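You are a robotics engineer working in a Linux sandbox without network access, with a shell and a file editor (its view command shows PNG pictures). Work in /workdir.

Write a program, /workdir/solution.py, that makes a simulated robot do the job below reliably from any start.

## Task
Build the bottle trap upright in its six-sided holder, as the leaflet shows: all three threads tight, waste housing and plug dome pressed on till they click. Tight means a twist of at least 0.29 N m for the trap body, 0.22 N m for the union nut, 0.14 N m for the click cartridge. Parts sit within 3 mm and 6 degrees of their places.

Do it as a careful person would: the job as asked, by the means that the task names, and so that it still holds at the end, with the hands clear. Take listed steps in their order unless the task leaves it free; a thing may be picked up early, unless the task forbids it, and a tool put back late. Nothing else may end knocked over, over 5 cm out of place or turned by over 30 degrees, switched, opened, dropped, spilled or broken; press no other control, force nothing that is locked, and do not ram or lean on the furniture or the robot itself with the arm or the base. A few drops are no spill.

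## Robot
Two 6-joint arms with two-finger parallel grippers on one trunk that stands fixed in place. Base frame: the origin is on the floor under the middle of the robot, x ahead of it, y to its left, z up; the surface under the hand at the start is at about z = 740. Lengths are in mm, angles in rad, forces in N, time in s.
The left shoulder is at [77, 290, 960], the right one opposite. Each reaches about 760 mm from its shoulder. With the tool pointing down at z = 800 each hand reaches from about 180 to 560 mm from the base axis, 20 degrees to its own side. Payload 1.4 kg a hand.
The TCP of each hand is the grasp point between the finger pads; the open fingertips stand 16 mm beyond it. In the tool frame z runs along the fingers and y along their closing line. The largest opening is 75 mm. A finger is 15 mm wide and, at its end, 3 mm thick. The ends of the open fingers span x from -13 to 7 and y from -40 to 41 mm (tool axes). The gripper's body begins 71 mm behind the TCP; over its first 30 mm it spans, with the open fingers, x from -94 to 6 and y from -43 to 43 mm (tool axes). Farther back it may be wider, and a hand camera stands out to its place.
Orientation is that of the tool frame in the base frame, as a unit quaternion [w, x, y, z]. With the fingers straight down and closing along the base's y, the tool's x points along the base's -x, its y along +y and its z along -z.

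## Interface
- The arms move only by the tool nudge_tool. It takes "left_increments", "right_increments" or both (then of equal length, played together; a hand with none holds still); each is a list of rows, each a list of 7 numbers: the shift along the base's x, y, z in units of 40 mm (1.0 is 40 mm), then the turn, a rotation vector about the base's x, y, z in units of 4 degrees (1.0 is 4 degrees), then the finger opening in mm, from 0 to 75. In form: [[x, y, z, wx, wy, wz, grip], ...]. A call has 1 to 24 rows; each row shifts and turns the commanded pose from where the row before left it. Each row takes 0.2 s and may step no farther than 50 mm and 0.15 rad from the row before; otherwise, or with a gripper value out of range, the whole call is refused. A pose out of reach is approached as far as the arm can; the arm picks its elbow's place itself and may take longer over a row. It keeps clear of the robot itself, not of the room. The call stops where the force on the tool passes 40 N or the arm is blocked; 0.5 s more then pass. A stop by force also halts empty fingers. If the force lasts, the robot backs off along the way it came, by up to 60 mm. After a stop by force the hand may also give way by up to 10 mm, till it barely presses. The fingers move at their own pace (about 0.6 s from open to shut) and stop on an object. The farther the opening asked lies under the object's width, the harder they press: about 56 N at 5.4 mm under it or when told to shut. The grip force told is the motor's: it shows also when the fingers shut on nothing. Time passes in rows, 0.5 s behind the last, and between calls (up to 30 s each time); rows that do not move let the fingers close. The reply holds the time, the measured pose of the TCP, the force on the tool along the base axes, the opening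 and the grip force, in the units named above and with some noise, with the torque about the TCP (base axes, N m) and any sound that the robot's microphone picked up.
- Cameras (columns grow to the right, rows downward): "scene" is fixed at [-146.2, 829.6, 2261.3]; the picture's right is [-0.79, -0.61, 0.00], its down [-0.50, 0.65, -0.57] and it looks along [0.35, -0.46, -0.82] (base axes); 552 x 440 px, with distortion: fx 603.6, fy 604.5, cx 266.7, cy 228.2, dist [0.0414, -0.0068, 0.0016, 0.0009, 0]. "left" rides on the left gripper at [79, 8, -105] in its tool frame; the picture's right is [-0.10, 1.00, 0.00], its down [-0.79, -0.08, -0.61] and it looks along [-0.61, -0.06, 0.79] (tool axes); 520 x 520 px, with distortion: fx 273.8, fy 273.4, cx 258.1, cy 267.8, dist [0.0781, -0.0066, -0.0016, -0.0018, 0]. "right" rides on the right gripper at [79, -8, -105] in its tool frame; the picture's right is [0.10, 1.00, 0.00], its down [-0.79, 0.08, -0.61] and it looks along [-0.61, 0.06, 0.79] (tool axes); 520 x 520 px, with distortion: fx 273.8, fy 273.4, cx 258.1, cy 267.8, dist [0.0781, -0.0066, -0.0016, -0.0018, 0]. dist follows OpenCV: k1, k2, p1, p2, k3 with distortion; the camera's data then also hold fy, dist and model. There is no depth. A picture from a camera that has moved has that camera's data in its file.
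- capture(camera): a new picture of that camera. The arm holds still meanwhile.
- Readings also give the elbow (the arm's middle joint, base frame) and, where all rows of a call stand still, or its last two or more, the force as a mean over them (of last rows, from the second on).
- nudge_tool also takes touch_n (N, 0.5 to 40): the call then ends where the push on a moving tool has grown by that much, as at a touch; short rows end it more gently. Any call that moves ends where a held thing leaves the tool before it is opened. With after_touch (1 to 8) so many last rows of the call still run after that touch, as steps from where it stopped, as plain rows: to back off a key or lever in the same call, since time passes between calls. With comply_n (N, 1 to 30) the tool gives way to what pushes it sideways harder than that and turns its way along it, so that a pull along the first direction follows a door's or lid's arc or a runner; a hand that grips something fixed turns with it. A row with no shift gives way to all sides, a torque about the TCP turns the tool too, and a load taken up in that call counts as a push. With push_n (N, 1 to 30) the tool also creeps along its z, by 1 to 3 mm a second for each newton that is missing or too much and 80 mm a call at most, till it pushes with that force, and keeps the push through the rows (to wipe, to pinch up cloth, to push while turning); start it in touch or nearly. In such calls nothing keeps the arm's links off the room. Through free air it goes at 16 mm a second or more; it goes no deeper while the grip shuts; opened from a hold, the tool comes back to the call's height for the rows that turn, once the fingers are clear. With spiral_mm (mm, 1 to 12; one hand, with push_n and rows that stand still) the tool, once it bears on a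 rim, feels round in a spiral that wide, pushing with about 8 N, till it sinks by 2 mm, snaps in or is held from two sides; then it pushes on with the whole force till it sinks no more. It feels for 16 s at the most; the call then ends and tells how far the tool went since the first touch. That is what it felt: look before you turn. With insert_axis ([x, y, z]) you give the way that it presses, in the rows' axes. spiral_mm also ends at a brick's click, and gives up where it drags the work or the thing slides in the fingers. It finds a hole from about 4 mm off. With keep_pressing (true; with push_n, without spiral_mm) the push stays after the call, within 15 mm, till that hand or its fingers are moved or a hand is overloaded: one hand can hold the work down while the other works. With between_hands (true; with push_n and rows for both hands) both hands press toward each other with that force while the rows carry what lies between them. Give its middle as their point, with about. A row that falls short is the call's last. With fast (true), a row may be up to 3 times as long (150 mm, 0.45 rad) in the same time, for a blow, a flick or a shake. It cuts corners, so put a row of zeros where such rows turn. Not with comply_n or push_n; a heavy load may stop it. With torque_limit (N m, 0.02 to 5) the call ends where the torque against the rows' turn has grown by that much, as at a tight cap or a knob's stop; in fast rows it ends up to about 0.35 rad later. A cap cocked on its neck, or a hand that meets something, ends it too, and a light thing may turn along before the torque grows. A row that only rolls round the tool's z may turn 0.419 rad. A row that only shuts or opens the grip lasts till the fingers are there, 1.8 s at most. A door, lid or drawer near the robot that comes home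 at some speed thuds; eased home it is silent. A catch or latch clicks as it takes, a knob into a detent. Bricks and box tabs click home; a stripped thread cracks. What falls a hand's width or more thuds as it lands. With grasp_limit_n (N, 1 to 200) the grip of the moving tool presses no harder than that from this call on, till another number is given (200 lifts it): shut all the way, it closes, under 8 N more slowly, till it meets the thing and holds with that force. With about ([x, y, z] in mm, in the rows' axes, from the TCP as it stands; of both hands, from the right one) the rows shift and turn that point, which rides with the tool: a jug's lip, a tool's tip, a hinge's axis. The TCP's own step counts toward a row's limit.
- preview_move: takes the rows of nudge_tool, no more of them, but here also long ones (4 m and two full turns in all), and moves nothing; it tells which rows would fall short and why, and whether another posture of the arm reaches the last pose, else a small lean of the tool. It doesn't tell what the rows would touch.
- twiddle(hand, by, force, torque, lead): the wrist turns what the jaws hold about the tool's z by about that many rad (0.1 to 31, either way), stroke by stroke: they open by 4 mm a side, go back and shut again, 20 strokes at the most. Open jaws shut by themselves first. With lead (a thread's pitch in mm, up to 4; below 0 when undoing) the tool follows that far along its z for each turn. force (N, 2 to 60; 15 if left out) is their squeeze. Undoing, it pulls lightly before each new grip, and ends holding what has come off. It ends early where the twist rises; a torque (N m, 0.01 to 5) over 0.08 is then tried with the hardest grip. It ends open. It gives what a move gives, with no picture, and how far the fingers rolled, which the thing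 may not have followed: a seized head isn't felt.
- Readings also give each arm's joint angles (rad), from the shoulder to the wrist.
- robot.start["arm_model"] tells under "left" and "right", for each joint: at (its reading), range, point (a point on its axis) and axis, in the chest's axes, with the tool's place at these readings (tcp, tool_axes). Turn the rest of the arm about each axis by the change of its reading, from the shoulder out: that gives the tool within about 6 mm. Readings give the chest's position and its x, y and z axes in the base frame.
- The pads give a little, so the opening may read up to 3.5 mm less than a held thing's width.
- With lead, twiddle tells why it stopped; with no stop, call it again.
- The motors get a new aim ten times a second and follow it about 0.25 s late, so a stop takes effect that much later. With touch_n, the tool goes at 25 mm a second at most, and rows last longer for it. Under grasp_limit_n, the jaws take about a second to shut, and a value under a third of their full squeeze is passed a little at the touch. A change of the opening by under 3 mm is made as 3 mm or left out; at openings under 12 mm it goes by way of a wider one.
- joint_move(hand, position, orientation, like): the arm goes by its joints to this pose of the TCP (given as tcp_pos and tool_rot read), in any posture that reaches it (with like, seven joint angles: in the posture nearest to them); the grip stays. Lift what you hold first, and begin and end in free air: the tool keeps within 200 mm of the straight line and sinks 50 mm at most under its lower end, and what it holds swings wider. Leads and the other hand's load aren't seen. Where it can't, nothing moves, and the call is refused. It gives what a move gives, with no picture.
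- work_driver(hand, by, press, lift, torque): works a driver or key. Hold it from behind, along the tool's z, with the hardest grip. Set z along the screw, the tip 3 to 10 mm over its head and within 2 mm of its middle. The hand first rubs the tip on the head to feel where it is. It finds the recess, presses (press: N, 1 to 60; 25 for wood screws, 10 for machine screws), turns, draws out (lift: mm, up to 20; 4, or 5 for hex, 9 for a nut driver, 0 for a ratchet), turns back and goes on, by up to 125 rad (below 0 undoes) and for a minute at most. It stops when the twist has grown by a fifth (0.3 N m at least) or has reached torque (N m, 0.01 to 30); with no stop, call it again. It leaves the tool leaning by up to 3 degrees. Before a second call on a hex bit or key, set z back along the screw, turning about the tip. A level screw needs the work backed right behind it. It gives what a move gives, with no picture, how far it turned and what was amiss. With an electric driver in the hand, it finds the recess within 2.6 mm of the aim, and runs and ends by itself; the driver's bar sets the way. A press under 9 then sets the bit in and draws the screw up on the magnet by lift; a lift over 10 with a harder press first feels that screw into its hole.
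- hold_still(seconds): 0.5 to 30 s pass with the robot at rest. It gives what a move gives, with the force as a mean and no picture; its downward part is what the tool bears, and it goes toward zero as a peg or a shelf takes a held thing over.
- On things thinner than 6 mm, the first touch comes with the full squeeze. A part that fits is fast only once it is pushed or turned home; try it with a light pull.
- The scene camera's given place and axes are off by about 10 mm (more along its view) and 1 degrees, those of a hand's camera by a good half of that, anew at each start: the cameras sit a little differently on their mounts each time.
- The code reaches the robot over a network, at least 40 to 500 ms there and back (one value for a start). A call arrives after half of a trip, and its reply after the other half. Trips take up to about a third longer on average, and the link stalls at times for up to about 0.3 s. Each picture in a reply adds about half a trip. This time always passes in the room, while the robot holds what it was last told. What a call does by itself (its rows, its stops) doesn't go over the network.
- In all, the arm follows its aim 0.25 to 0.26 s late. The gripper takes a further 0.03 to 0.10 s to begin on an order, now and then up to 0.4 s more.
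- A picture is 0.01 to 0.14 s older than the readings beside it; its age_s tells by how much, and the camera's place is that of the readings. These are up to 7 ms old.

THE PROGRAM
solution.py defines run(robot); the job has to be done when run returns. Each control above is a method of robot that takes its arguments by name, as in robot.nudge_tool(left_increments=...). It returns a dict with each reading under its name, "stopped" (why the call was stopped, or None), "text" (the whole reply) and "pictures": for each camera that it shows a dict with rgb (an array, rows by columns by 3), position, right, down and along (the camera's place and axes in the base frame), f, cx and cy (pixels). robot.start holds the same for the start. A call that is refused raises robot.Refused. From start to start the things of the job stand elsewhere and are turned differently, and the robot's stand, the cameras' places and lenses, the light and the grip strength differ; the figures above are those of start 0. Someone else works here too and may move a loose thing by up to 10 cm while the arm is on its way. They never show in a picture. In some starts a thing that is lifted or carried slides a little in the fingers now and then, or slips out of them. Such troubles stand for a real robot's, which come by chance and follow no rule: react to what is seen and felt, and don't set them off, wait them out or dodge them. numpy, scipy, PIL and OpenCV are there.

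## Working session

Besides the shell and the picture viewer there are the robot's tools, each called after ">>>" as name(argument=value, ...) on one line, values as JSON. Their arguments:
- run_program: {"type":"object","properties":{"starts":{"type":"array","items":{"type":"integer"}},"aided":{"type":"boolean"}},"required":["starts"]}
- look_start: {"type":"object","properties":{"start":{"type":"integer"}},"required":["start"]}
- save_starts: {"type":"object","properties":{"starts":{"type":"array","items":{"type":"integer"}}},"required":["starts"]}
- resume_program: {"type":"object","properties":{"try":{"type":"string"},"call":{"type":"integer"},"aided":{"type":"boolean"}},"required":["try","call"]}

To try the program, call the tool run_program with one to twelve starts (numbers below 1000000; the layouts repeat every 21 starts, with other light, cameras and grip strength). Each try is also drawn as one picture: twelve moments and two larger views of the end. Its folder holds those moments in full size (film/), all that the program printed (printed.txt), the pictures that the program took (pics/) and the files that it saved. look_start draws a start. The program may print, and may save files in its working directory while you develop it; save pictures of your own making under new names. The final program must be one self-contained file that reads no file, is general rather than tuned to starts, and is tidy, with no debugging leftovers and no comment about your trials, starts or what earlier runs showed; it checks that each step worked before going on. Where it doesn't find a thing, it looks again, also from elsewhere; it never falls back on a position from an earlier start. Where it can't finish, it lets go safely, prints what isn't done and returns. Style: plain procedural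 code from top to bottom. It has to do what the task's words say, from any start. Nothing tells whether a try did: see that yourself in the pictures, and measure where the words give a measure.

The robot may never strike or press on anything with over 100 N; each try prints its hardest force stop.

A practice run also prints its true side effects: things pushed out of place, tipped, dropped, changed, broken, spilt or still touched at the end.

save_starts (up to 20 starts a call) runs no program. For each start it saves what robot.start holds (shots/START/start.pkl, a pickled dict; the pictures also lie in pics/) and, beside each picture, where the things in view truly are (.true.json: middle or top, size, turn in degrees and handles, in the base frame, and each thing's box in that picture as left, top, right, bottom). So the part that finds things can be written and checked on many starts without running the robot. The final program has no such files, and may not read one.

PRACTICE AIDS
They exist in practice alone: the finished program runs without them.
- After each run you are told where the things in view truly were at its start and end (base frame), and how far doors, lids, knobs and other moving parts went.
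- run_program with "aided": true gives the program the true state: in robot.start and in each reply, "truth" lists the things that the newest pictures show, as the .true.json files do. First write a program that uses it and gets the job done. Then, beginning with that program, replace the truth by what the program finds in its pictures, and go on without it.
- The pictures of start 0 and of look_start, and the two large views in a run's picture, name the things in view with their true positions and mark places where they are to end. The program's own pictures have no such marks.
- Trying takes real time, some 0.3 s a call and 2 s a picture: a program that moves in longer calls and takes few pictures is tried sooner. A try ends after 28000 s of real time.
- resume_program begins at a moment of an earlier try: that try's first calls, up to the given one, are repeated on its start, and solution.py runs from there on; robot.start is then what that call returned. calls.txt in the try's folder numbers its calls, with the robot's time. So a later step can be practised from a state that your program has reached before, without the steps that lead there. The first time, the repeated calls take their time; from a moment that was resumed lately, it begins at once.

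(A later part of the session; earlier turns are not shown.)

```bash
cd /workdir/dev; cat src/40_see.py src/45_shapes.py src/46_parts.py
```

```text
# ---------------------------------------------------------------- pictures

# A shut finger in the tool frame: its outline as the hand's camera sees it, and convex pieces that cover it.
FINGER = np.array([[-43.1, 1.8, -28.8], [-18.4, 0.23, -0.3], [-4.4, 0.05, 14.8], [5.7, 0.23, 15.4],
                   [6.8, 2.47, 14.9], [6.8, 7.4, -12.3], [6.95, 22.5, -48.8]])
GRIPPER_PIECES = [np.vstack([FINGER[1:6], [[6.8, 0.6, -12.3], [-29, 0.9, -12.3]]]),
                  np.vstack([FINGER[[0, 5, 6]], [[6.8, 0.6, -12.3], [-29, 0.9, -12.3], [7, 25, -75], [7, 2, -75], [-75, 2, -60]]]),
                  np.array([[7, 25, -60], [7, -40, -60], [40, 25, -110], [40, -40, -110], [-80, 25, -60], [-80, -40, -60]])]
FINGERS, COVERED = 1, 2  # marks for what hides a pixel


def make_view(picture, hand=None):
    """A picture with its camera's true pose and the colour planes in which edges are sought."""
    u, _, vt = np.linalg.svd(np.array([picture["right"], picture["down"], picture["along"]], float).T)
    view = SimpleNamespace(lens=picture, rgb=picture["rgb"], hand=hand, pose=(np.array(picture["position"], float), u @ vt))
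    red, green, blue = np.moveaxis(16 * np.sqrt(view.rgb.astype(np.float32) + 4), 2, 0)
    planes = np.dstack([(red + green + blue) / 3, 1.5 * (red - green), 0.4 * (red + green) - 0.8 * blue])
    view.planes = cv2.GaussianBlur(planes, (0, 0), 0.6)
    view.hidden, view.edges = np.zeros(view.rgb.shape[:2], np.uint8), {}
    if hand:
        view.read = compose(view.pose, invert(mount(hand)))
        view.gap = S.gap[hand]
        locate_view(view)
    return view


def locate_view(view):
    view.tool = true_pose(view.hand, view.read)
    view.pose = compose(view.tool, mount(view.hand, S.errors[view.hand]))
    view.hidden = np.zeros_like(view.hidden)
    for piece, mark in zip(GRIPPER_PIECES, (FINGERS, FINGERS, COVERED)):
        for side in (1, -1):
            hide(view, place(view.tool, (piece + [0, view.gap / 2, 0]) * [1, side, 1]), mark)


def hide_hand(view, hand, point):
    """Marks where the other hand's fingers stand in front of a point."""
    for side in (1, -1):
        pieces = [place(here(hand), (piece + [0, S.gap[hand] / 2, 0]) * [1, side, 1]) for piece in GRIPPER_PIECES]
        if norm((pieces[0][1] - view.pose[0])[:2]) < norm((point - view.pose[0])[:2]) + 5:
            for piece in pieces:
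                hide(view, piece, COVERED, 3)


def hide(view, corners, mark, margin=2):
    """Marks the part of the picture that a convex thing covers."""
    between = (corners[:, None] + corners[None]).reshape(-1, 3) / 2
    uv = np.clip(pixels(view, between), -3000, 3000)
    hull = cv2.convexHull(np.round(uv).astype(np.int32))
    cv2.fillConvexPoly(view.hidden, hull, mark)
    cv2.polylines(view.hidden, [hull], True, mark, 2 * margin)


def look(camera):
    picture = S.robot.capture(camera=camera)["pictures"][camera]
    return make_view(picture, camera if camera in SIDE else None)


def lens_pixels(lens, points):
    depth = np.maximum(points[..., 2], 1e-3)
    x, y = points[..., 0] / depth, points[..., 1] / depth
    k1, k2, p1, p2 = lens.get("dist", [0] * 4)[:4]
    r2 = np.minimum(x * x + y * y, 4)
    k = 1 + k1 * r2 + k2 * r2 * r2
    return np.stack([lens["f"] * (x * k + 2 * p1 * x * y + p2 * (r2 + 2 * x * x)) + lens["cx"],
                     lens.get("fy", lens["f"]) * (y * k + p1 * (r2 + 2 * y * y) + 2 * p2 * x * y) + lens["cy"]], -1)


def pixels(view, points):
    return lens_pixels(view.lens, (np.asarray(points, float) - view.pose[0]) @ view.pose[1])


def rays(view, uv):
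    lens = view.lens
    uv = np.asarray(uv, float)
    points = np.concatenate([(uv - [lens["cx"], lens["cy"]]) / lens["f"], np.ones(uv.shape[:-1] + (1,))], -1)
    for _ in range(12):
        points[..., :2] += 0.85 * (uv - lens_pixels(lens, points)) / lens["f"]
    return points @ view.pose[1].T


def sample(image, uv, blend=cv2.INTER_LINEAR):
    """The image at a grid or list of pixel places; zero outside."""
    uv = np.clip(uv, -9, 9999).astype(np.float32)
    if uv.ndim == 2:
        return sample(image, uv[None], blend)[0]
    return cv2.remap(image, uv[..., 0], uv[..., 1], blend)


def in_sight(view, uv, between=False):
    """Which pixel places are in the picture and not hidden; the fingers don't hide what is between them."""
    height, width = view.hidden.shape
    within = (uv.min(-1) > 4) & (uv[..., 0] < width - 5) & (uv[..., 1] < height - 5)
    return within & (sample(view.hidden, uv, cv2.INTER_NEAREST) <= FINGERS * between)


def trace(view, outline, pose):
    """An outline's points that a picture shows: in space, in pixels, their normals, and if they lie between the fingers."""
    points, tangents = outline(place(invert(pose), view.pose[0]))
    points = np.vstack([place(pose, points), view.pose[0] - view.pose[1][:, 2]])
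    between = np.abs((points - view.tool[0]) @ view.tool[1][:, 1]) < view.gap / 2 + 1 if view.hand else np.zeros(len(points), bool)
    uv = pixels(view, points)
    seen = in_sight(view, uv, between) & ((points - view.pose[0]) @ view.pose[1][:, 2] > 20)
    along = unit(pixels(view, points[seen] + 0.05 * tangents[seen[:-1]] @ pose[1].T) - uv[seen])
    return points[seen], uv[seen], along[:, ::-1] * [-1, 1], between[seen]


def find_edges(view, uv, normals, reach, colour=None, between=np.zeros(1, bool)):
    """For each point, how far along its normal the best edge lies, and how clear that edge is."""
    steps = np.arange(-reach - 1.5, reach + 1.51, 0.5)
    lines = uv[:, None] + steps[None, :, None] * normals[:, None]
    along = (normals[:, ::-1] * [1, -1])[:, None]
    profile = sum(sample(view.planes, lines + k * along) for k in (-1, 0, 1)) / 3
    change = profile[:, 2:] - profile[:, :-2]
    slope = norm(change) if colour is None else np.maximum(change @ colour, 0)
    steps = steps[1:-1]
    middle = slope[:, 1:-1]
    peak = (middle >= slope[:, :-2]) & (middle > slope[:, 2:]) & in_sight(view, lines[:, 2:-2], between[:, None])
    merit = peak * np.minimum(middle, 25) ** 0.7 * np.exp(-0.5 * (steps[1:-1] / (0.6 * reach)) ** 2)
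    best = merit.argmax(1) + 1
    a, b, c = (slope[np.arange(len(uv)), best + k] for k in (-1, 0, 1))
    found = merit.max(1) > 0
    offset = steps[best] + 0.25 * (a - c) / np.minimum(a - 2 * b + c, -1e-6)
    return np.where(found, offset, 0), found * np.clip((b - 1.5) / 8, 0, 1)


def edge_terms(view, outline, pose, reach, colour=None):
    """An outline's misses in a picture, their weights, and how a shift and turn of the pose changes them."""
    points, uv, normals, between = trace(view, outline, pose)
    if not len(points):
        return np.zeros(0), np.zeros(0), np.zeros((0, 6))
    misses, weights = find_edges(view, uv, normals, reach, colour, between)
    shift = np.stack([((pixels(view, points + 0.05 * e) - uv) * normals).sum(1) / 0.05 for e in np.eye(3)], 1)
    return misses, weights, np.hstack([shift, np.cross(points - pose[0], shift)])


def fit_pose(views, outline, pose, spread, reaches=(6, 4, 3, 2, 1.5), colour=None, centre=None):
    """Moves a thing's pose till its outline lies on the pictures' edges.

    spread tells how far the pose may stray from centre (the first pose if left out): three shifts and
    three turns in the base axes, or their covariance. The fit's support is the share of the outline found.
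    Where two cameras see the thing, its distance from each follows from the other's picture, not from its size.
    """
    centre = pose if centre is None else centre
    spread = np.asarray(spread, float)
    stereo = len({view.hand for view in views}) > 1
    prior = np.eye(6 + len(views)) / 25
    prior[:6, :6] = np.diag(spread ** -2.0) if spread.ndim == 1 else np.linalg.inv(spread)
    for reach in reaches:
        terms = [edge_terms(view, outline, pose, reach, colour) for view in views]
        misses, weights, J = (np.concatenate(t) for t in zip(*terms))
        depths = [np.outer(t[2][:, :3] @ unit(pose[0] - view.pose[0]), own) for t, view, own in zip(terms, views, np.eye(len(views)))]
        J = np.hstack([J, stereo * np.vstack(depths)])
        strayed = np.r_[pose[0] - centre[0], turn_vector(pose[1] @ centre[1].T), np.zeros(len(views))]
        step = 0 * strayed
        for scale in (reach, reach / 2, reach / 3, reach / 4):
            trust = weights / (1 + ((misses - J @ step) / scale) ** 2) ** 2 / max(reach / 2, 1.0) ** 2
            information = J.T @ (J * trust[:, None])
            step = np.linalg.solve(information + prior, J.T @ (trust * misses) - prior @ strayed)
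        pose = pose[0] + step[:3], turn(step[3:6]) @ pose[1]
    hits = np.sqrt(weights) * np.exp(-0.5 * ((misses - J @ step) / 0.6) ** 2)
    by_view = np.split(hits, np.cumsum([len(t[0]) for t in terms])[:-1])
    return SimpleNamespace(pose=pose, information=information[:6, :6], count=len(hits), support=hits.sum() / max(len(hits), 1),
                           least=min((part.mean() for part in by_view if len(part) > 10), default=0),
                           strayed=(strayed + step) @ prior @ (strayed + step))


def edge_maps(view, blur):
    """How clear an edge there is at each pixel, for eight directions, stacked into one image; clutter counts against it."""
    if blur not in view.edges:
        gx, gy = (cv2.Sobel(view.planes, cv2.CV_32F, k, 1 - k, scale=1 / 8) for k in (1, 0))
        xx, xy, yy = (gx * gx).sum(2), (gx * gy).sum(2), (gy * gy).sum(2)
        angle = np.arctan2(2 * xy, xx - yy) / 2
        slope = np.sqrt(np.hypot(2 * xy, xx - yy))
        grid = np.dstack(np.meshgrid(*(np.arange(n, dtype=np.float32) for n in slope.shape[::-1])))
        across = np.dstack([np.cos(angle), np.sin(angle)])
        crest = slope >= np.maximum(sample(slope, grid + across), sample(slope, grid - across))
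        clear = crest * np.sqrt(np.clip((slope - 1.5) / 7, 0, 1))
        maps = [clear * np.cos(angle - k * np.pi / 8) ** 12 for k in range(8)]
        maps = [np.minimum(2.5 * blur * cv2.GaussianBlur(m, (0, 0), blur), 1) for m in np.float32(maps)]
        view.edges[blur] = np.vstack([m - 0.7 * cv2.blur(m, (21, 21)) for m in maps])
    return view.edges[blur]


def scan(view, outline, pose, shifts, blur=1.0):
    """For each shift of a thing, how much of its outline then lies on edges: the sum, and how many points show."""
    points, _, normals, between = trace(view, outline, pose)
    if not len(points):
        return np.zeros(len(shifts)), np.zeros(len(shifts))
    uv = pixels(view, np.float32(points[None] + shifts[:, None]))
    seen = in_sight(view, uv, between)
    uv[..., 1] += view.hidden.shape[0] * (np.round(np.arctan2(normals[:, 1], normals[:, 0]) * 8 / np.pi) % 8)
    return (sample(edge_maps(view, blur), uv) * seen).sum(1), seen.sum(1)


def peaks(scores, places, apart, count):
    """The indices of the best scores whose places lie apart."""
    scores, found = np.array(scores, float), []
    while len(found) < count and scores.max() > -np.inf:
        found.append(scores.argmax())
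        scores[norm(places - places[found[-1]]) < apart] = -np.inf
    return found


def freeze(outline, pose, views):
    """An outline that stays as the cameras see it at this pose."""
    eyes = np.array([place(invert(pose), view.pose[0]) for view in views])
    shown = [outline(eye) for eye in eyes]
    return lambda eye: shown[norm(eyes - eye).argmin()]


def locate(views, outline, guesses, spread):
    """Finds a thing within twice the spread (a covariance) of one of some guessed poses; the first is the likeliest."""
    sizes, axes = np.linalg.eigh(spread[:3, :3])
    pixel = min(norm(guesses[0][0] - view.pose[0]) / view.lens["f"] for view in views)
    for blur in (1.0, 1.5, 2.2, 3.2):
        step = 1.4 * blur * pixel
        counts = (2 * np.sqrt(sizes) / step).astype(int)
        if np.prod(2 * counts + 1) < 5000:
            break
    shifts = np.stack(np.meshgrid(*(np.arange(-n, n + 1) * step for n in counts)), -1).reshape(-1, 3) @ axes.T
    penalty = 0.01 * (shifts @ np.linalg.inv(spread[:3, :3]) * shifts).sum(1)
    finds = []
    for guess in guesses:
        frozen = freeze(outline, guess, views)
        total, count = np.sum([scan(view, frozen, guess, shifts, blur) for view in views], 0)
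        scores = total / max(count.max(), 1) - penalty
        finds += [(scores[k], guess, frozen, shifts[k], max(count.max(), 1)) for k in peaks(scores, shifts, 2.5 * step, 3)]
    fits = []
    for _, guess, frozen, shift, count in sorted(finds, key=lambda find: -find[0])[:2 + len(guesses)]:
        fit = fit_pose(views, frozen, (guess[0] + shift, guess[1]), spread, (2 + 2 * blur, 3, 2, 1.5), centre=guess)
        fits.append((fit.support * min(fit.count / count + 0.2, 1) - 0.01 * fit.strayed + 0.02 * (guess is guesses[0]), fit.pose, guess))
    _, pose, guess = max(fits, key=lambda fit: fit[0])
    return fit_pose(views, outline, pose, spread, (2, 1.5), centre=guess)
# ---------------------------------------------------------------- turned shapes

def turned(profile, pose=(np.zeros(3), np.eye(3))):
    """A solid of revolution from its profile: corners (radius, height, shows as a crease), counter-clockwise."""
    profile = np.array(profile, float)
    section = np.zeros((int(5 * profile[:, 1].max()) + 12, int(5 * profile[:, 0].max()) + 7), np.uint8)
    cv2.fillPoly(section, [np.round(80 * (profile[:, :2] + [0, 1])).astype(np.int32)], 1, shift=4)
    return SimpleNamespace(profile=profile, pose=pose, section=cv2.erode(section, np.ones((4, 4), np.uint8)))


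def shifted(pieces, pose):
    return [SimpleNamespace(**{**vars(piece), "pose": compose(pose, piece.pose)}) for piece in pieces]


def inside(pieces, points):
    found = np.zeros(points.shape[:-1], bool)
    for piece in pieces:
        local = (points - piece.pose[0]) @ piece.pose[1]
        uv = 5 * np.stack([np.hypot(local[..., 0], local[..., 1]), local[..., 2] + 1], -1)
        found |= sample(piece.section, uv, cv2.INTER_NEAREST) > 0
    return found


def turned_edges(piece, eye, spacing):
    """Points and directions along the rims and flanks of a turned piece that may show from the eye."""
    eye = place(invert(piece.pose), eye)
    toward, far = bearing(eye), np.hypot(*eye[:2])
    corners = piece.profile[:, :2]
    sides = np.roll(corners, -1, 0) - corners
    normals = unit(sides[:, ::-1] * [1, -1])
    points, tangents = [np.zeros((0, 3))], [np.zeros((0, 3))]
    for k, (radius, height, crease) in enumerate(piece.profile):
        if radius > 1:
            angles = np.linspace(-np.pi, np.pi, 2 * int(np.pi * radius / spacing) + 6, endpoint=False)
            sight = unit(np.c_[far * np.cos(angles) - radius, far * np.sin(angles), 0 * angles + eye[2] - height])[:, ::2]
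            before, after = sight @ normals[k - 1], sight @ normals[k]
            rim = (before * after < 0) & (normals[k - 1] @ sides[k] < 0)
            shows = rim | (np.minimum(before, after) > 0.12) & bool(crease)
            ways = np.c_[np.cos(angles + toward), np.sin(angles + toward), 0 * angles][shows]
            points.append(radius * ways + [0, 0, height])
            tangents.append(np.cross(UP, ways) * np.where(before > 0, -1, 1)[shows, None])
        if normals[k, 0] > 0.05 and norm(sides[k]) > 2.5:
            cosine = (radius - normals[k, 1] * (eye[2] - height) / normals[k, 0]) / max(far, 1e-6)
            count = int(norm(sides[k]) / spacing) + 1
            for side in (1, -1) if abs(cosine) < 1 else ():
                plane = np.array([level(toward + side * np.arccos(cosine)), UP])
                points.append((corners[k] + sides[k] * (np.arange(count)[:, None] + 0.5) / count) @ plane)
                tangents.append(np.tile(-side * unit(sides[k]) @ plane, (count, 1)))
    return place(piece.pose, np.vstack(points)), np.vstack(tangents) @ piece.pose[1].T
# ---------------------------------------------------------------- the parts, in the leaflet's order

def part(profile, grips, squeeze, mate, seat, let_go=0.0, lying=None):
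    """Describes a part.

    grips: (width, height that the fingertips go down to, distance from the axis); squeeze: the grip in N; mate: what it goes on;
    seat: its foot's height in the trap; let_go: how far above that it is let go; lying: its middle's height when it lies on its side.
    """
    radius = max(corner[0] for corner in profile)
    return SimpleNamespace(pieces=[turned(profile)], grips=[(*grip, 0)[:3] for grip in grips], squeeze=squeeze, mate=mate, seat=seat,
                           let_go=let_go, lying=lying or radius, height=max(corner[1] for corner in profile), radius=radius)


PARTS = {
    "cup": part([(0, 0, 0), (22, 0, 0), (22, 14, 0), (28, 19, 0), (28, 44, 1), (24.45, 44, 0), (24.45, 57.3, 0), (23.5, 58, 0),
                 (21.25, 58, 1), (21.25, 15, 0), (0, 15, 0)], [(56, 24)], 30, "holder", 8),
    "seal": part([(25.35, 1, 0), (26.1, 0, 0), (29, 0, 0), (30, 1, 0), (30, 3, 0), (29, 4, 0), (26.1, 4, 0), (25.35, 3, 0)],
                 [(4.6, -1.5, 27.7), (4.6, -1.5, -27.7)], 12, "cup", 52, 16),
    "body": part([(26.1, 0, 1), (29.7, 0, 1), (29.7, 14, 0), (28.1, 14, 0), (28.1, 53, 1), (25, 56, 1), (20.5, 56, 0), (20.5, 70, 0),
                  (19.5, 72, 0), (17.65, 72, 1), (17.65, 20, 0), (26.1, 20, 0)], [(41, 58), (60, 9)], 40, "cup", 56, 6, 28.3),
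    "tube": part([(14, 0, 0), (15.4, 0, 0), (16, 0.8, 0), (16, 99.2, 0), (15.4, 100, 0), (14, 100, 1)], [(32, 74)], 30, "body", 84),
    "washer": part([(17.5, 0, 1), (19.1, 0, 1), (20.5, 8, 1), (16.4, 8, 1)], [(41, -2)], 12, "tube", 128, 3),
    "nut": part([(21.5, 0, 0), (25.8, 0, 1), (25.8, 21, 0), (24, 24, 1), (16.7, 24, 1), (16.7, 21, 0), (21.5, 21, 0)], [(52, 5)], 30, "tube", 116, 6),
    "housing": part([(16.5, 0, 0), (21.1, 0, 1), (21.1, 19.3, 0), (24.1, 22, 0), (24.1, 40, 0), (29, 40, 0), (29, 44, 1), (21.5, 44, 0),
                     (21.5, 47.6, 0), (20.3, 49, 0), (18.65, 49, 1), (18.65, 20, 0), (0, 20, 0), (0, 19, 0), (16.5, 19, 0)], [(58, 33)], 200, "tube", 168, 1),
    "gasket": part([(22, 0, 0), (29, 0, 1), (29, 7, 0), (28, 8, 0), (22.8, 8, 0), (22, 7.2, 0)], [(7, 2.5, 25.5), (7, 2.5, -25.5)], 12, "housing", 212, 6),
    "strainer": part([(4.5, 0, 0), (16.3, 0, 0), (17.85, 1.5, 0), (17.85, 18, 0), (30, 18, 0), (29.25, 20.2, 1), (18, 22, 1),
                      (15.6, 18, 1), (15.6, 2, 0), (4.5, 2, 0)], [(60, 11)], 25, "housing", 201, 12),
    "cartridge": part([(0, 0, 0), (3, 0, 0), (3.75, 1, 0), (3.75, 18, 0), (10.9, 18, 1), (10.9, 50, 1), (4.1, 50, 0), (4.1, 57.3, 0),
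                       (3.3, 58, 0), (0, 58, 0)], [(22, 40), (22, 30)], 30, "strainer", 186, 6),
    "dome": part([(0, 0, 0), (12.3, 0, 0), (12.3, 9, 0), (29, 9, 0), (28.2, 16.4, 1), (21, 19.2, 0), (11, 21.3, 0), (0, 22, 0)],
                 [(58, 5)], 200, "cartridge", 236, 1),
}
PARTS["body"].pieces.append(turned([(13.15, 20, 0), (15.8, 20, 0), (15.8, 47, 1), (13.15, 47, 1)], (np.array([0, 0, 35.0]), ry(np.pi / 2))))
CUP_FOOT = 45.0, 14.0  # across flats, height


def foot_edges(eye):
    """The edges of the cup's six-sided foot that face the eye."""
    corners = hexagon(CUP_FOOT[0])
    points, tangents = prism_edges(corners, 0, CUP_FOOT[1], eye, 3, rim_only=True)
    heights = np.arange(1.0, CUP_FOOT[1], 1.5)
    upright = np.array([[*corner, z] for corner in corners for z in heights])
    low = points[:, 2] < 1
    return np.vstack([points[low], upright]), np.vstack([tangents[low], np.tile(UP, (len(upright), 1))])


def part_outline(name, others=(), pose=(np.zeros(3), np.eye(3)), anchor=0.0, spacing=3.0):
    """The outline of a part or the holder at a pose, less what it and other parts (name, pose) hide.

    It is given about the point at the height anchor on the part's axis.
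    """
    pieces = PARTS[name].pieces if name in PARTS else []
    screens = [piece for other, at in others for piece in shifted(PARTS[other].pieces, compose(invert(pose), at))]

    def solid(points):
        found = inside([*pieces, *screens], points)
        if name == "cup":
            found |= (across_flats(points) < CUP_FOOT[0] - 0.6) & (np.abs(points[..., 2] - CUP_FOOT[1] / 2) < CUP_FOOT[1] / 2 - 0.2)
            if "holder" in S.fixed and norm((pose[0] - S.fixed["holder"][0])[:2]) < 20:
                found |= holder_solid(place(compose(invert(S.fixed["holder"]), pose), points))
        return found

    def outline(eye):
        eye = eye + anchor * UP
        curves = [turned_edges(piece, eye, spacing) for piece in pieces] or [holder_outline(eye)]
        if name == "cup":
            above = curves[0][0][:, 2] > CUP_FOOT[1] + 0.5
            curves = [(curves[0][0][above], curves[0][1][above]), foot_edges(eye)]
        points, tangents = unhidden(curves, eye, solid, 100)
        return points - anchor * UP, tangents
    return outline
```

```bash
cd /workdir/dev; cat src/50_fixed.py src/55_world.py src/60_cal.py src/65_survey.py
```

```text
# ---------------------------------------------------------------- the holder and the rack

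def rectangle(x0, x1, y0, y1):
    return np.array([[x0, y0], [x1, y0], [x1, y1], [x0, y1]], float)


def hexagon(flats):
    return np.array([level(k * np.pi / 3)[:2] for k in range(6)]) * flats / np.sqrt(3)


def across_flats(points):
    return 2 * np.abs(points[..., :2] @ np.array([level(np.pi / 6 + k * np.pi / 3)[:2] for k in range(3)]).T).max(-1)


def prism_edges(corners, low, high, eye, spacing=6.0, rim_only=False):
    """Points and directions along the level edges of a prism that show from the eye; clockwise corners make a hole."""
    points, tangents = [], []
    for a, b in zip(corners, np.roll(corners, -1, 0)):
        way = np.r_[unit(b - a), 0]
        facing = np.cross(way, UP) @ unit(eye - np.r_[(a + b) / 2, high])
        if rim_only:
            heights = [low if facing > 0 else high]
        else:
            heights = [high] if facing < 0 else [low, high] if facing > 0.25 else []
        for z in heights:
            for u in np.linspace(0.08, 0.92, max(int(norm(b - a) / spacing), 2)):
                points.append([*(a + u * (b - a)), z])
                tangents.append(way)
    return np.reshape(points, (-1, 3)), np.reshape(tangents, (-1, 3))


def circle_edges(centre, radius, count):
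    ways = np.array([level(a) for a in np.arange(count) * 2 * np.pi / count])
    return centre + radius * ways, np.cross(UP, ways)


def unhidden(curves, eye, solid, length):
    """Joins curves and keeps the points from which the way to the eye misses the solid."""
    points, tangents = (np.concatenate(c) for c in zip(*curves))
    ways = points[:, None] + np.arange(1.2, length, 1.2)[None, :, None] * unit(eye - points)[:, None]
    free = ~solid(ways).any(1)
    return points[free], tangents[free]


def holder_solid(points):
    flats = across_flats(points)
    return (flats > 46.3) & (flats < 72) & (points[..., 2] > 6) & (points[..., 2] < 18)


def holder_rim(eye):
    return unhidden([prism_edges(rectangle(-50, 50, -70, 70), 0.9, 6.2, eye, rim_only=True)], eye, holder_solid, 50)


def holder_outline(eye):
    curves = [prism_edges(rectangle(-49.9, 49.9, -70, 70), 0.9, 6.2, eye, 9), prism_edges(hexagon(72.2), 6.2, 19, eye),
              prism_edges(hexagon(45.8)[::-1], 6.2, 19, eye)]
    curves += [circle_edges([*c, 6.6], 3.3, 8) for c in rectangle(-38, 38, -58, 58)]
    return unhidden(curves, eye, holder_solid, 50)


def bush_solid(points):
    return (norm(points[..., :2] - BUSH[:2]) < 13) & (points[..., 2] < BUSH[2] - 0.5)


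def rack_rim(eye):
    return unhidden([prism_edges(rectangle(-40, 40, -120, 120), 0.9, 6.2, eye, rim_only=True)], eye, bush_solid, 60)


def rack_outline(eye):
    curves = [prism_edges(rectangle(-39.8, 39.8, -120.1, 120.1), 0.9, 6.2, eye, 9)]
    curves += [prism_edges(rectangle(x - 3, x + 3, -75.2, 110.3), 14, 14, eye, 9, True) for x in (-9, 9)]
    curves += [circle_edges([30.8 * s, 110 * s, 6.6], 3.3, 8) for s in (1, -1)]
    curves += [circle_edges(BUSH, 13, 14), circle_edges(BUSH, 4.2, 8)]
    return unhidden(curves, eye, bush_solid, 60)


def wood_and_table(view):
    """For each pixel, +1 where it looks like wood and -1 where it looks like the table."""
    light, redness, yellowness = np.moveaxis(cv2.GaussianBlur(view.planes, (0, 0), 0.8), 2, 0)
    wood = (redness > 0.13 * light) & (yellowness > 0.13 * light)
    table = redness < -0.05 * light
    return (wood.astype(np.float32) - table) * (view.hidden == 0)


def find_plates(views, plates, near, within, yaws):
    """The best place on the table for a set of wooden plates (middle, half size), and how well it matches."""
    cell = 5.0
    span = cell * (max((norm(np.array(middle)) + norm(np.array(half))) // cell for middle, half in plates) + 6)
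    grid = np.arange(-within - span, within + span + 1, cell)
    points = np.stack(np.broadcast_arrays(near[0] + grid[:, None], near[1] + grid[None], TABLE + 6), -1)
    plan = np.clip(sum(sample(wood_and_table(v), pixels(v, points)) for v in views), -1, 1)
    offsets = np.stack(np.meshgrid(*[np.arange(-span, span + 1, cell)] * 2, indexing="ij"), -1)
    best = -1.0, None
    for yaw in yaws:
        beyond = np.min([(np.abs(offsets @ rz(yaw)[:2, :2] - middle) - half).max(-1) for middle, half in plates], 0)
        inside, around = beyond < -3, (beyond > 4) & (beyond < 22)
        pattern = (inside / inside.sum() - around / around.sum()).astype(np.float32) / 2
        _, match, _, (j, i) = cv2.minMaxLoc(cv2.matchTemplate(plan, pattern, cv2.TM_CCORR))
        if match > best[0]:
            best = match, (np.array([near[0] - within + cell * i, near[1] - within + cell * j, TABLE]), rz(yaw))
    return best


def find_workplace(views):
    """Finds holder and rack roughly; tells how well they match."""
    plates = [([0, 0], PLATES["holder"][0]), (RACK_FROM_HOLDER[:2], PLATES["rack"][0])]
    match, pose = find_plates(views, plates, [450, 0], 550, np.arange(-120, 121, 3) * DEG)
    S.first_guess = pose
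    S.fixed = {"holder": pose, "rack": (place(pose, RACK_FROM_HOLDER), pose[1]), "leaflet": (place(pose, [175, 0, 0]), pose[1])}
    return match


def sight_plate(view, name, within):
    """The holder's or rack's pose as this picture shows it, or None."""
    half, rim, outline = PLATES[name]
    pose = S.fixed[name]
    if within > 10:
        yaws = bearing(pose[1][:, 0]) + np.arange(-9, 10, 3) * DEG
        match, pose = find_plates([view], [([0, 0], half)], pose[0], within, yaws)
        if match < 0.4:
            return None
    spread = [25] * 3 + [4 * DEG] * 3
    fit = fit_pose([view], rim, pose, spread, (14, 10, 7, 5, 3, 2)[0 if within > 10 else 2:], np.array([0, -0.8, -0.6]))
    fit = fit_pose([view], outline, fit.pose, spread, (3, 2, 1.5, 1.5), centre=pose)
    return fit if fit.support > 0.5 and fit.count > 60 else None


PLATES = {"holder": ([50, 70], holder_rim, holder_outline), "rack": ([40, 120], rack_rim, rack_outline)}
RACK_FROM_HOLDER = np.array([-55.0, -250.0, 0.0])
BUSH = np.array([0.0, -102.2, 27.1])
HOLDER_TOP = 19.0
# ---------------------------------------------------------------- what stands on the table

FIXED_BLOCKS = {"holder": [([0, 0, 3], [50, 70, 3.5]), ([0, 0, 10], [41, 36, 9])],
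                "rack": [([0, 0, 3], [40, 120, 3.5]), ([0, 17.5, 10], [12, 93, 4]), ([0, -102, 14], [13, 13, 13])]}
LEAFLET_LEAN = 0.35


def part_blocks(name, pose):
    """Cylinders that cover a part."""
    blocks = []
    for piece in shifted(PARTS[name].pieces, pose):
        for (r0, z0, _), (r1, z1, _) in zip(piece.profile, np.roll(piece.profile, -1, 0)):
            if z1 > z0 + 1.5:
                blocks.append(((place(piece.pose, [0, 0, (z0 + z1) / 2]), piece.pose[1]), [max(r0, r1)] * 2 + [(z1 - z0) / 2], True))
    return blocks


def obstacles(but=()):
    """Blocks that cover everything the arms could hit, but for the named things."""
    blocks = [((np.array([0, 0, 885.0]), np.eye(3)), [145, 420, 20], False)]
    if S.unseen:
        blocks.append(((np.array([0, 0, TABLE]), np.eye(3)), [1000, 1000, PARTS["tube"].height], False))
    for name, pose in S.fixed.items():
        if name == "leaflet":
            blocks.append((compose(pose, ([57, 0, 130], ry(LEAFLET_LEAN))), [10, 215, 145], False))
        elif name not in but:
            blocks += [((place(pose, middle), pose[1]), half, False) for middle, half in FIXED_BLOCKS[name]]
    for name, pose in S.places.items():
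        if name not in but:
            blocks += part_blocks(name, pose)
    return blocks


def part_balls(name, pose):
    """Balls that roughly cover a part."""
    balls = []
    for (middle, axes), (radius, _, half), _ in part_blocks(name, pose):
        size = min(radius, max(half, 4))
        rim = [(radius - size) * level(a) for a in np.arange(8) * np.pi / 4]
        balls += [[*(middle + axes @ (at + [0, 0, z])), size] for at in rim for z in {size - half, 0, half - size} if z == 0 or half > size]
    return np.array(balls)
# ---------------------------------------------------------------- learning the arms' errors

# The holder's place and turn, the rack's against it, and how each seems to lean in pictures.
WORLD_SPREAD = np.r_[40, 40, 4 * DEG, 2, 2, 0.3 * DEG, [0.7 * DEG] * 4]


def begin(robot):
    S.robot, S.read, S.gap, S.fixed, S.places, S.sightings, S.mounts = robot, {}, {}, {}, {}, [], {}
    S.built, S.hold, S.unseen = [], {}, True
    note(robot.start)
    S.command = dict(S.read)
    S.grip = {hand: 75.0 for hand in SIDE}
    S.load = {hand: np.zeros((0, 4)) for hand in SIDE}
    S.errors = {hand: ERROR_USUAL.copy() for hand in SIDE}
    S.world = np.zeros(len(WORLD_SPREAD))


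def measure_mount(views):
    """Finds how a hand's camera sits on its mount from the fingers' outline in its pictures."""
    hand = views[0].hand
    lens, points, tangents = mount(hand), [], []
    for side in (1, -1):
        corners = (FINGER + [0, views[0].gap / 2, 0]) * [1, side, 1] - lens[0]
        for a, b, count in zip(corners, corners[1:], (8, 8, 4, 2, 10, 12)):
            points += [a + (b - a) * (k + 0.5) / count for k in range(count)]
            tangents += [side * unit(a - b)] * count
    bare = [SimpleNamespace(lens=v.lens, planes=v.planes, hidden=0 * v.hidden, hand=None, pose=(np.zeros(3), lens[1])) for v in views]
    fit = fit_pose(bare, lambda eye: (np.array(points), np.array(tangents)), (np.zeros(3), np.eye(3)), [12] * 3 + [DEG] * 3,
                   (30, 22, 15, 10, 7, 5, 3, 2, 1.5), np.array([1.0, 0, 0]))
    if fit.support > 0.7:
        error = -np.r_[fit.pose[0], turn_vector(fit.pose[1])]
        S.mounts[hand] = error, whitener(fit.information / len(views), 0.1, 0.03 * DEG)
        if not S.sightings:
            S.errors[hand][MOUNT] = error


def whitener(information, shift_floor, turn_floor):
    """The matrix that scales a pose's misses by how well a fit has told them."""
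    spread = 2 * np.linalg.inv(information + np.diag([1e-3] * 3 + [1] * 3)) + np.diag([shift_floor ** 2] * 3 + [turn_floor ** 2] * 3)
    return np.linalg.cholesky(np.linalg.inv(spread)).T


def plate_poses(world):
    holder = S.first_guess[0] + [*world[:2], 0], rz(world[2]) @ S.first_guess[1]
    return {"holder": holder, "rack": compose(holder, (RACK_FROM_HOLDER + [*world[3:5], 0], rz(world[5])))}


def sighting_misses(hand, values):
    """How far the plates, as a hand has seen them, lie from where these errors and this world would put them."""
    errors, world = values[:len(ERROR_USUAL)], values[len(ERROR_USUAL):]
    plates, lens = plate_poses(world), mount(hand, errors)
    leans = {"holder": turn([*world[6:8], 0]), "rack": turn([*world[8:10], 0])}
    misses = [S.mounts[hand][1] @ (errors[MOUNT] - S.mounts[hand][0])] if hand in S.mounts else [np.zeros(6)]
    for seen in S.sightings:
        if seen.hand == hand:
            at, R = plates[seen.name]
            lens_pose = compose(real_pose(hand, seen.q, errors, seen.torques), lens)
            at, R = compose(seen.lens_pose, compose(invert(lens_pose), (at, leans[seen.name] @ R)))
            misses.append(seen.scale @ np.r_[at - seen.pose[0], cv2.Rodrigues(R @ seen.pose[1].T)[0][:, 0]])
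    return np.concatenate(misses)


def update_errors():
    """One robust least-squares step for both arms' errors and the plates' places."""
    count = len(ERROR_USUAL)
    spread = np.r_[ERROR_SPREAD, ERROR_SPREAD, WORLD_SPREAD]
    usual = np.r_[ERROR_USUAL, ERROR_USUAL, 0 * WORLD_SPREAD]
    values = np.r_[S.errors["left"], S.errors["right"], S.world]
    misses, slopes = [], []
    for k, hand in enumerate(SIDE):
        own = np.r_[k * count:(k + 1) * count, 2 * count:len(values)]
        misses.append(sighting_misses(hand, values[own]))
        slopes.append(np.zeros((len(misses[-1]), len(values))))
        for column, nudge in zip(own, 1e-3 * np.diag(spread[own])):
            slopes[-1][:, column] = (sighting_misses(hand, values[own] + nudge) - misses[-1]) / 1e-3
    misses, J = np.concatenate(misses), np.vstack(slopes)
    trust = np.ones(len(misses))
    for _ in range(5):
        step = -np.linalg.solve(J.T @ (J * trust[:, None]) + np.eye(len(values)), J.T @ (trust * misses) + (values - usual) / spread)
        trust = np.repeat(1 / (1 + ((misses + J @ step).reshape(-1, 6) ** 2).sum(1) / 25), 6)
    values = values + step * spread
    S.errors = {"left": values[:count], "right": values[count:2 * count]}
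    S.world = values[2 * count:]
    S.fixed.update(plate_poses(S.world))


def learn_from(view):
    """Adds what a hand's picture shows of holder and rack to what is known of the arm."""
    known = sum(seen.hand == view.hand for seen in S.sightings)
    q = inverse(view.hand, view.read, loose=True)
    count = len(S.sightings)
    for name in PLATES:
        fit = sight_plate(view, name, 90 if known < 2 else 40 if known < 8 else 10)
        if fit:
            S.sightings.append(SimpleNamespace(hand=view.hand, name=name, q=q, torques=weight_torques(view.hand, q), lens_pose=view.pose,
                                               pose=fit.pose, scale=whitener(fit.information, 0.3, 0.3 * DEG)))
    if len(S.sightings) > count:
        update_errors()
        locate_view(view)


def viewpoint(hand, target, R, distance, spot=(0.0, -0.4)):
    """The tool's pose from which the target shows at a spot of the picture's free half."""
    lens, axes = mount(hand, S.errors[hand])
    return target - distance * R @ axes @ unit(np.array([*spot, 1])) - R @ lens, R


def calibrate(hand, count=12):
    """Looks at holder and rack from many postures; gives the pictures."""
    random, postures, views = np.random.default_rng(1), [], []
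    for k in range(count):
        choices, room = [], room_for(hand)
        for _ in range(600):
            target = S.fixed["holder" if random.random() < 0.8 else "rack"][0]
            R = tool(bearing(target - shoulder(hand)) + random.uniform(-1.3, 1.3), random.uniform(-0.4, 1.0)) @ rz(random.normal() * 0.3)
            pose = viewpoint(hand, target, R, random.uniform(210, 420), (random.uniform(-0.3, 0.3), random.uniform(-0.55, -0.35)))
            if slack(hand, pose) > 0.1 and pose[0][2] > TABLE + (200 if k < 2 else 160) and room(pose) > 35:
                q = inverse(hand, pose)
                choices.append((min([norm(q - seen) for seen in postures], default=-norm(q - inverse(hand, aim(hand), True))), q, pose))
            if len(choices) > 25:
                break
        choices.sort(key=lambda choice: choice[0])
        if choices:
            _, q, pose = choices[len(choices) // 3 if 0 < k < 3 else -1]
            postures.append(q)
            travel(hand, pose)
            views.append(look(hand))
            if k < 2:
                measure_mount(views)
                locate_view(views[-1])
            learn_from(views[-1])
    measure_mount(views)
    update_errors()
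    return views
# ---------------------------------------------------------------- finding the parts

def view_of(target, distance, earlier=()):
    """Takes a picture of a spot on the table, from a side from which the earlier ones don't show it."""
    sights = [unit(target - view.pose[0]) for view in earlier if norm(target - view.pose[0]) < 1.5 * distance and in_sight(view, pixels(view, [target]))[0]]
    choices = []
    for hand in (hand for hand in SIDE if target[1] * SIDE[hand] > -150):
        room = room_for(hand)
        for aside in np.arange(-75, 76, 15) * DEG:
            for tilt, farther in ((-15, 1), (0, 1), (12, 1), (24, 1), (36, 1), (0, 1.25), (24, 1.25), (36, 1.25), (36, 1.6), (48, 1.6), (48, 2.1)):
                pose = viewpoint(hand, target, tool(bearing(target - shoulder(hand)) + aside, tilt * DEG), farther * distance, (0, -0.45))
                if slack(hand, pose) > 0.1 and room(pose) > 30:
                    sight = unit(target - place(pose, mount(hand)[0]))
                    novelty = min([norm(sight - seen) for seen in sights] + [0.6])
                    choices.append((2 * novelty - farther - 0.1 * abs(aside) - 0.01 * abs(tilt - 24) - norm(target - shoulder(hand)) / 2000, hand, pose))
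    if not choices:
        raise Trouble("a spot on the table can't be looked at")
    _, hand, pose = max(choices, key=lambda choice: choice[0])
    S.grip[hand] = 75.0
    travel(hand, pose)
    return look(hand)


def look_round(earlier):
    """Pictures of all the table round the holder, of each spot from two sides."""
    views = []
    for y in (400, 135, -135, -400):
        for x in (-160, -160, 140, 140):
            views.append(view_of(place(S.fixed["holder"], [x, y, 0]), 320, views))
            learn_from(views[-1])
    return views
```

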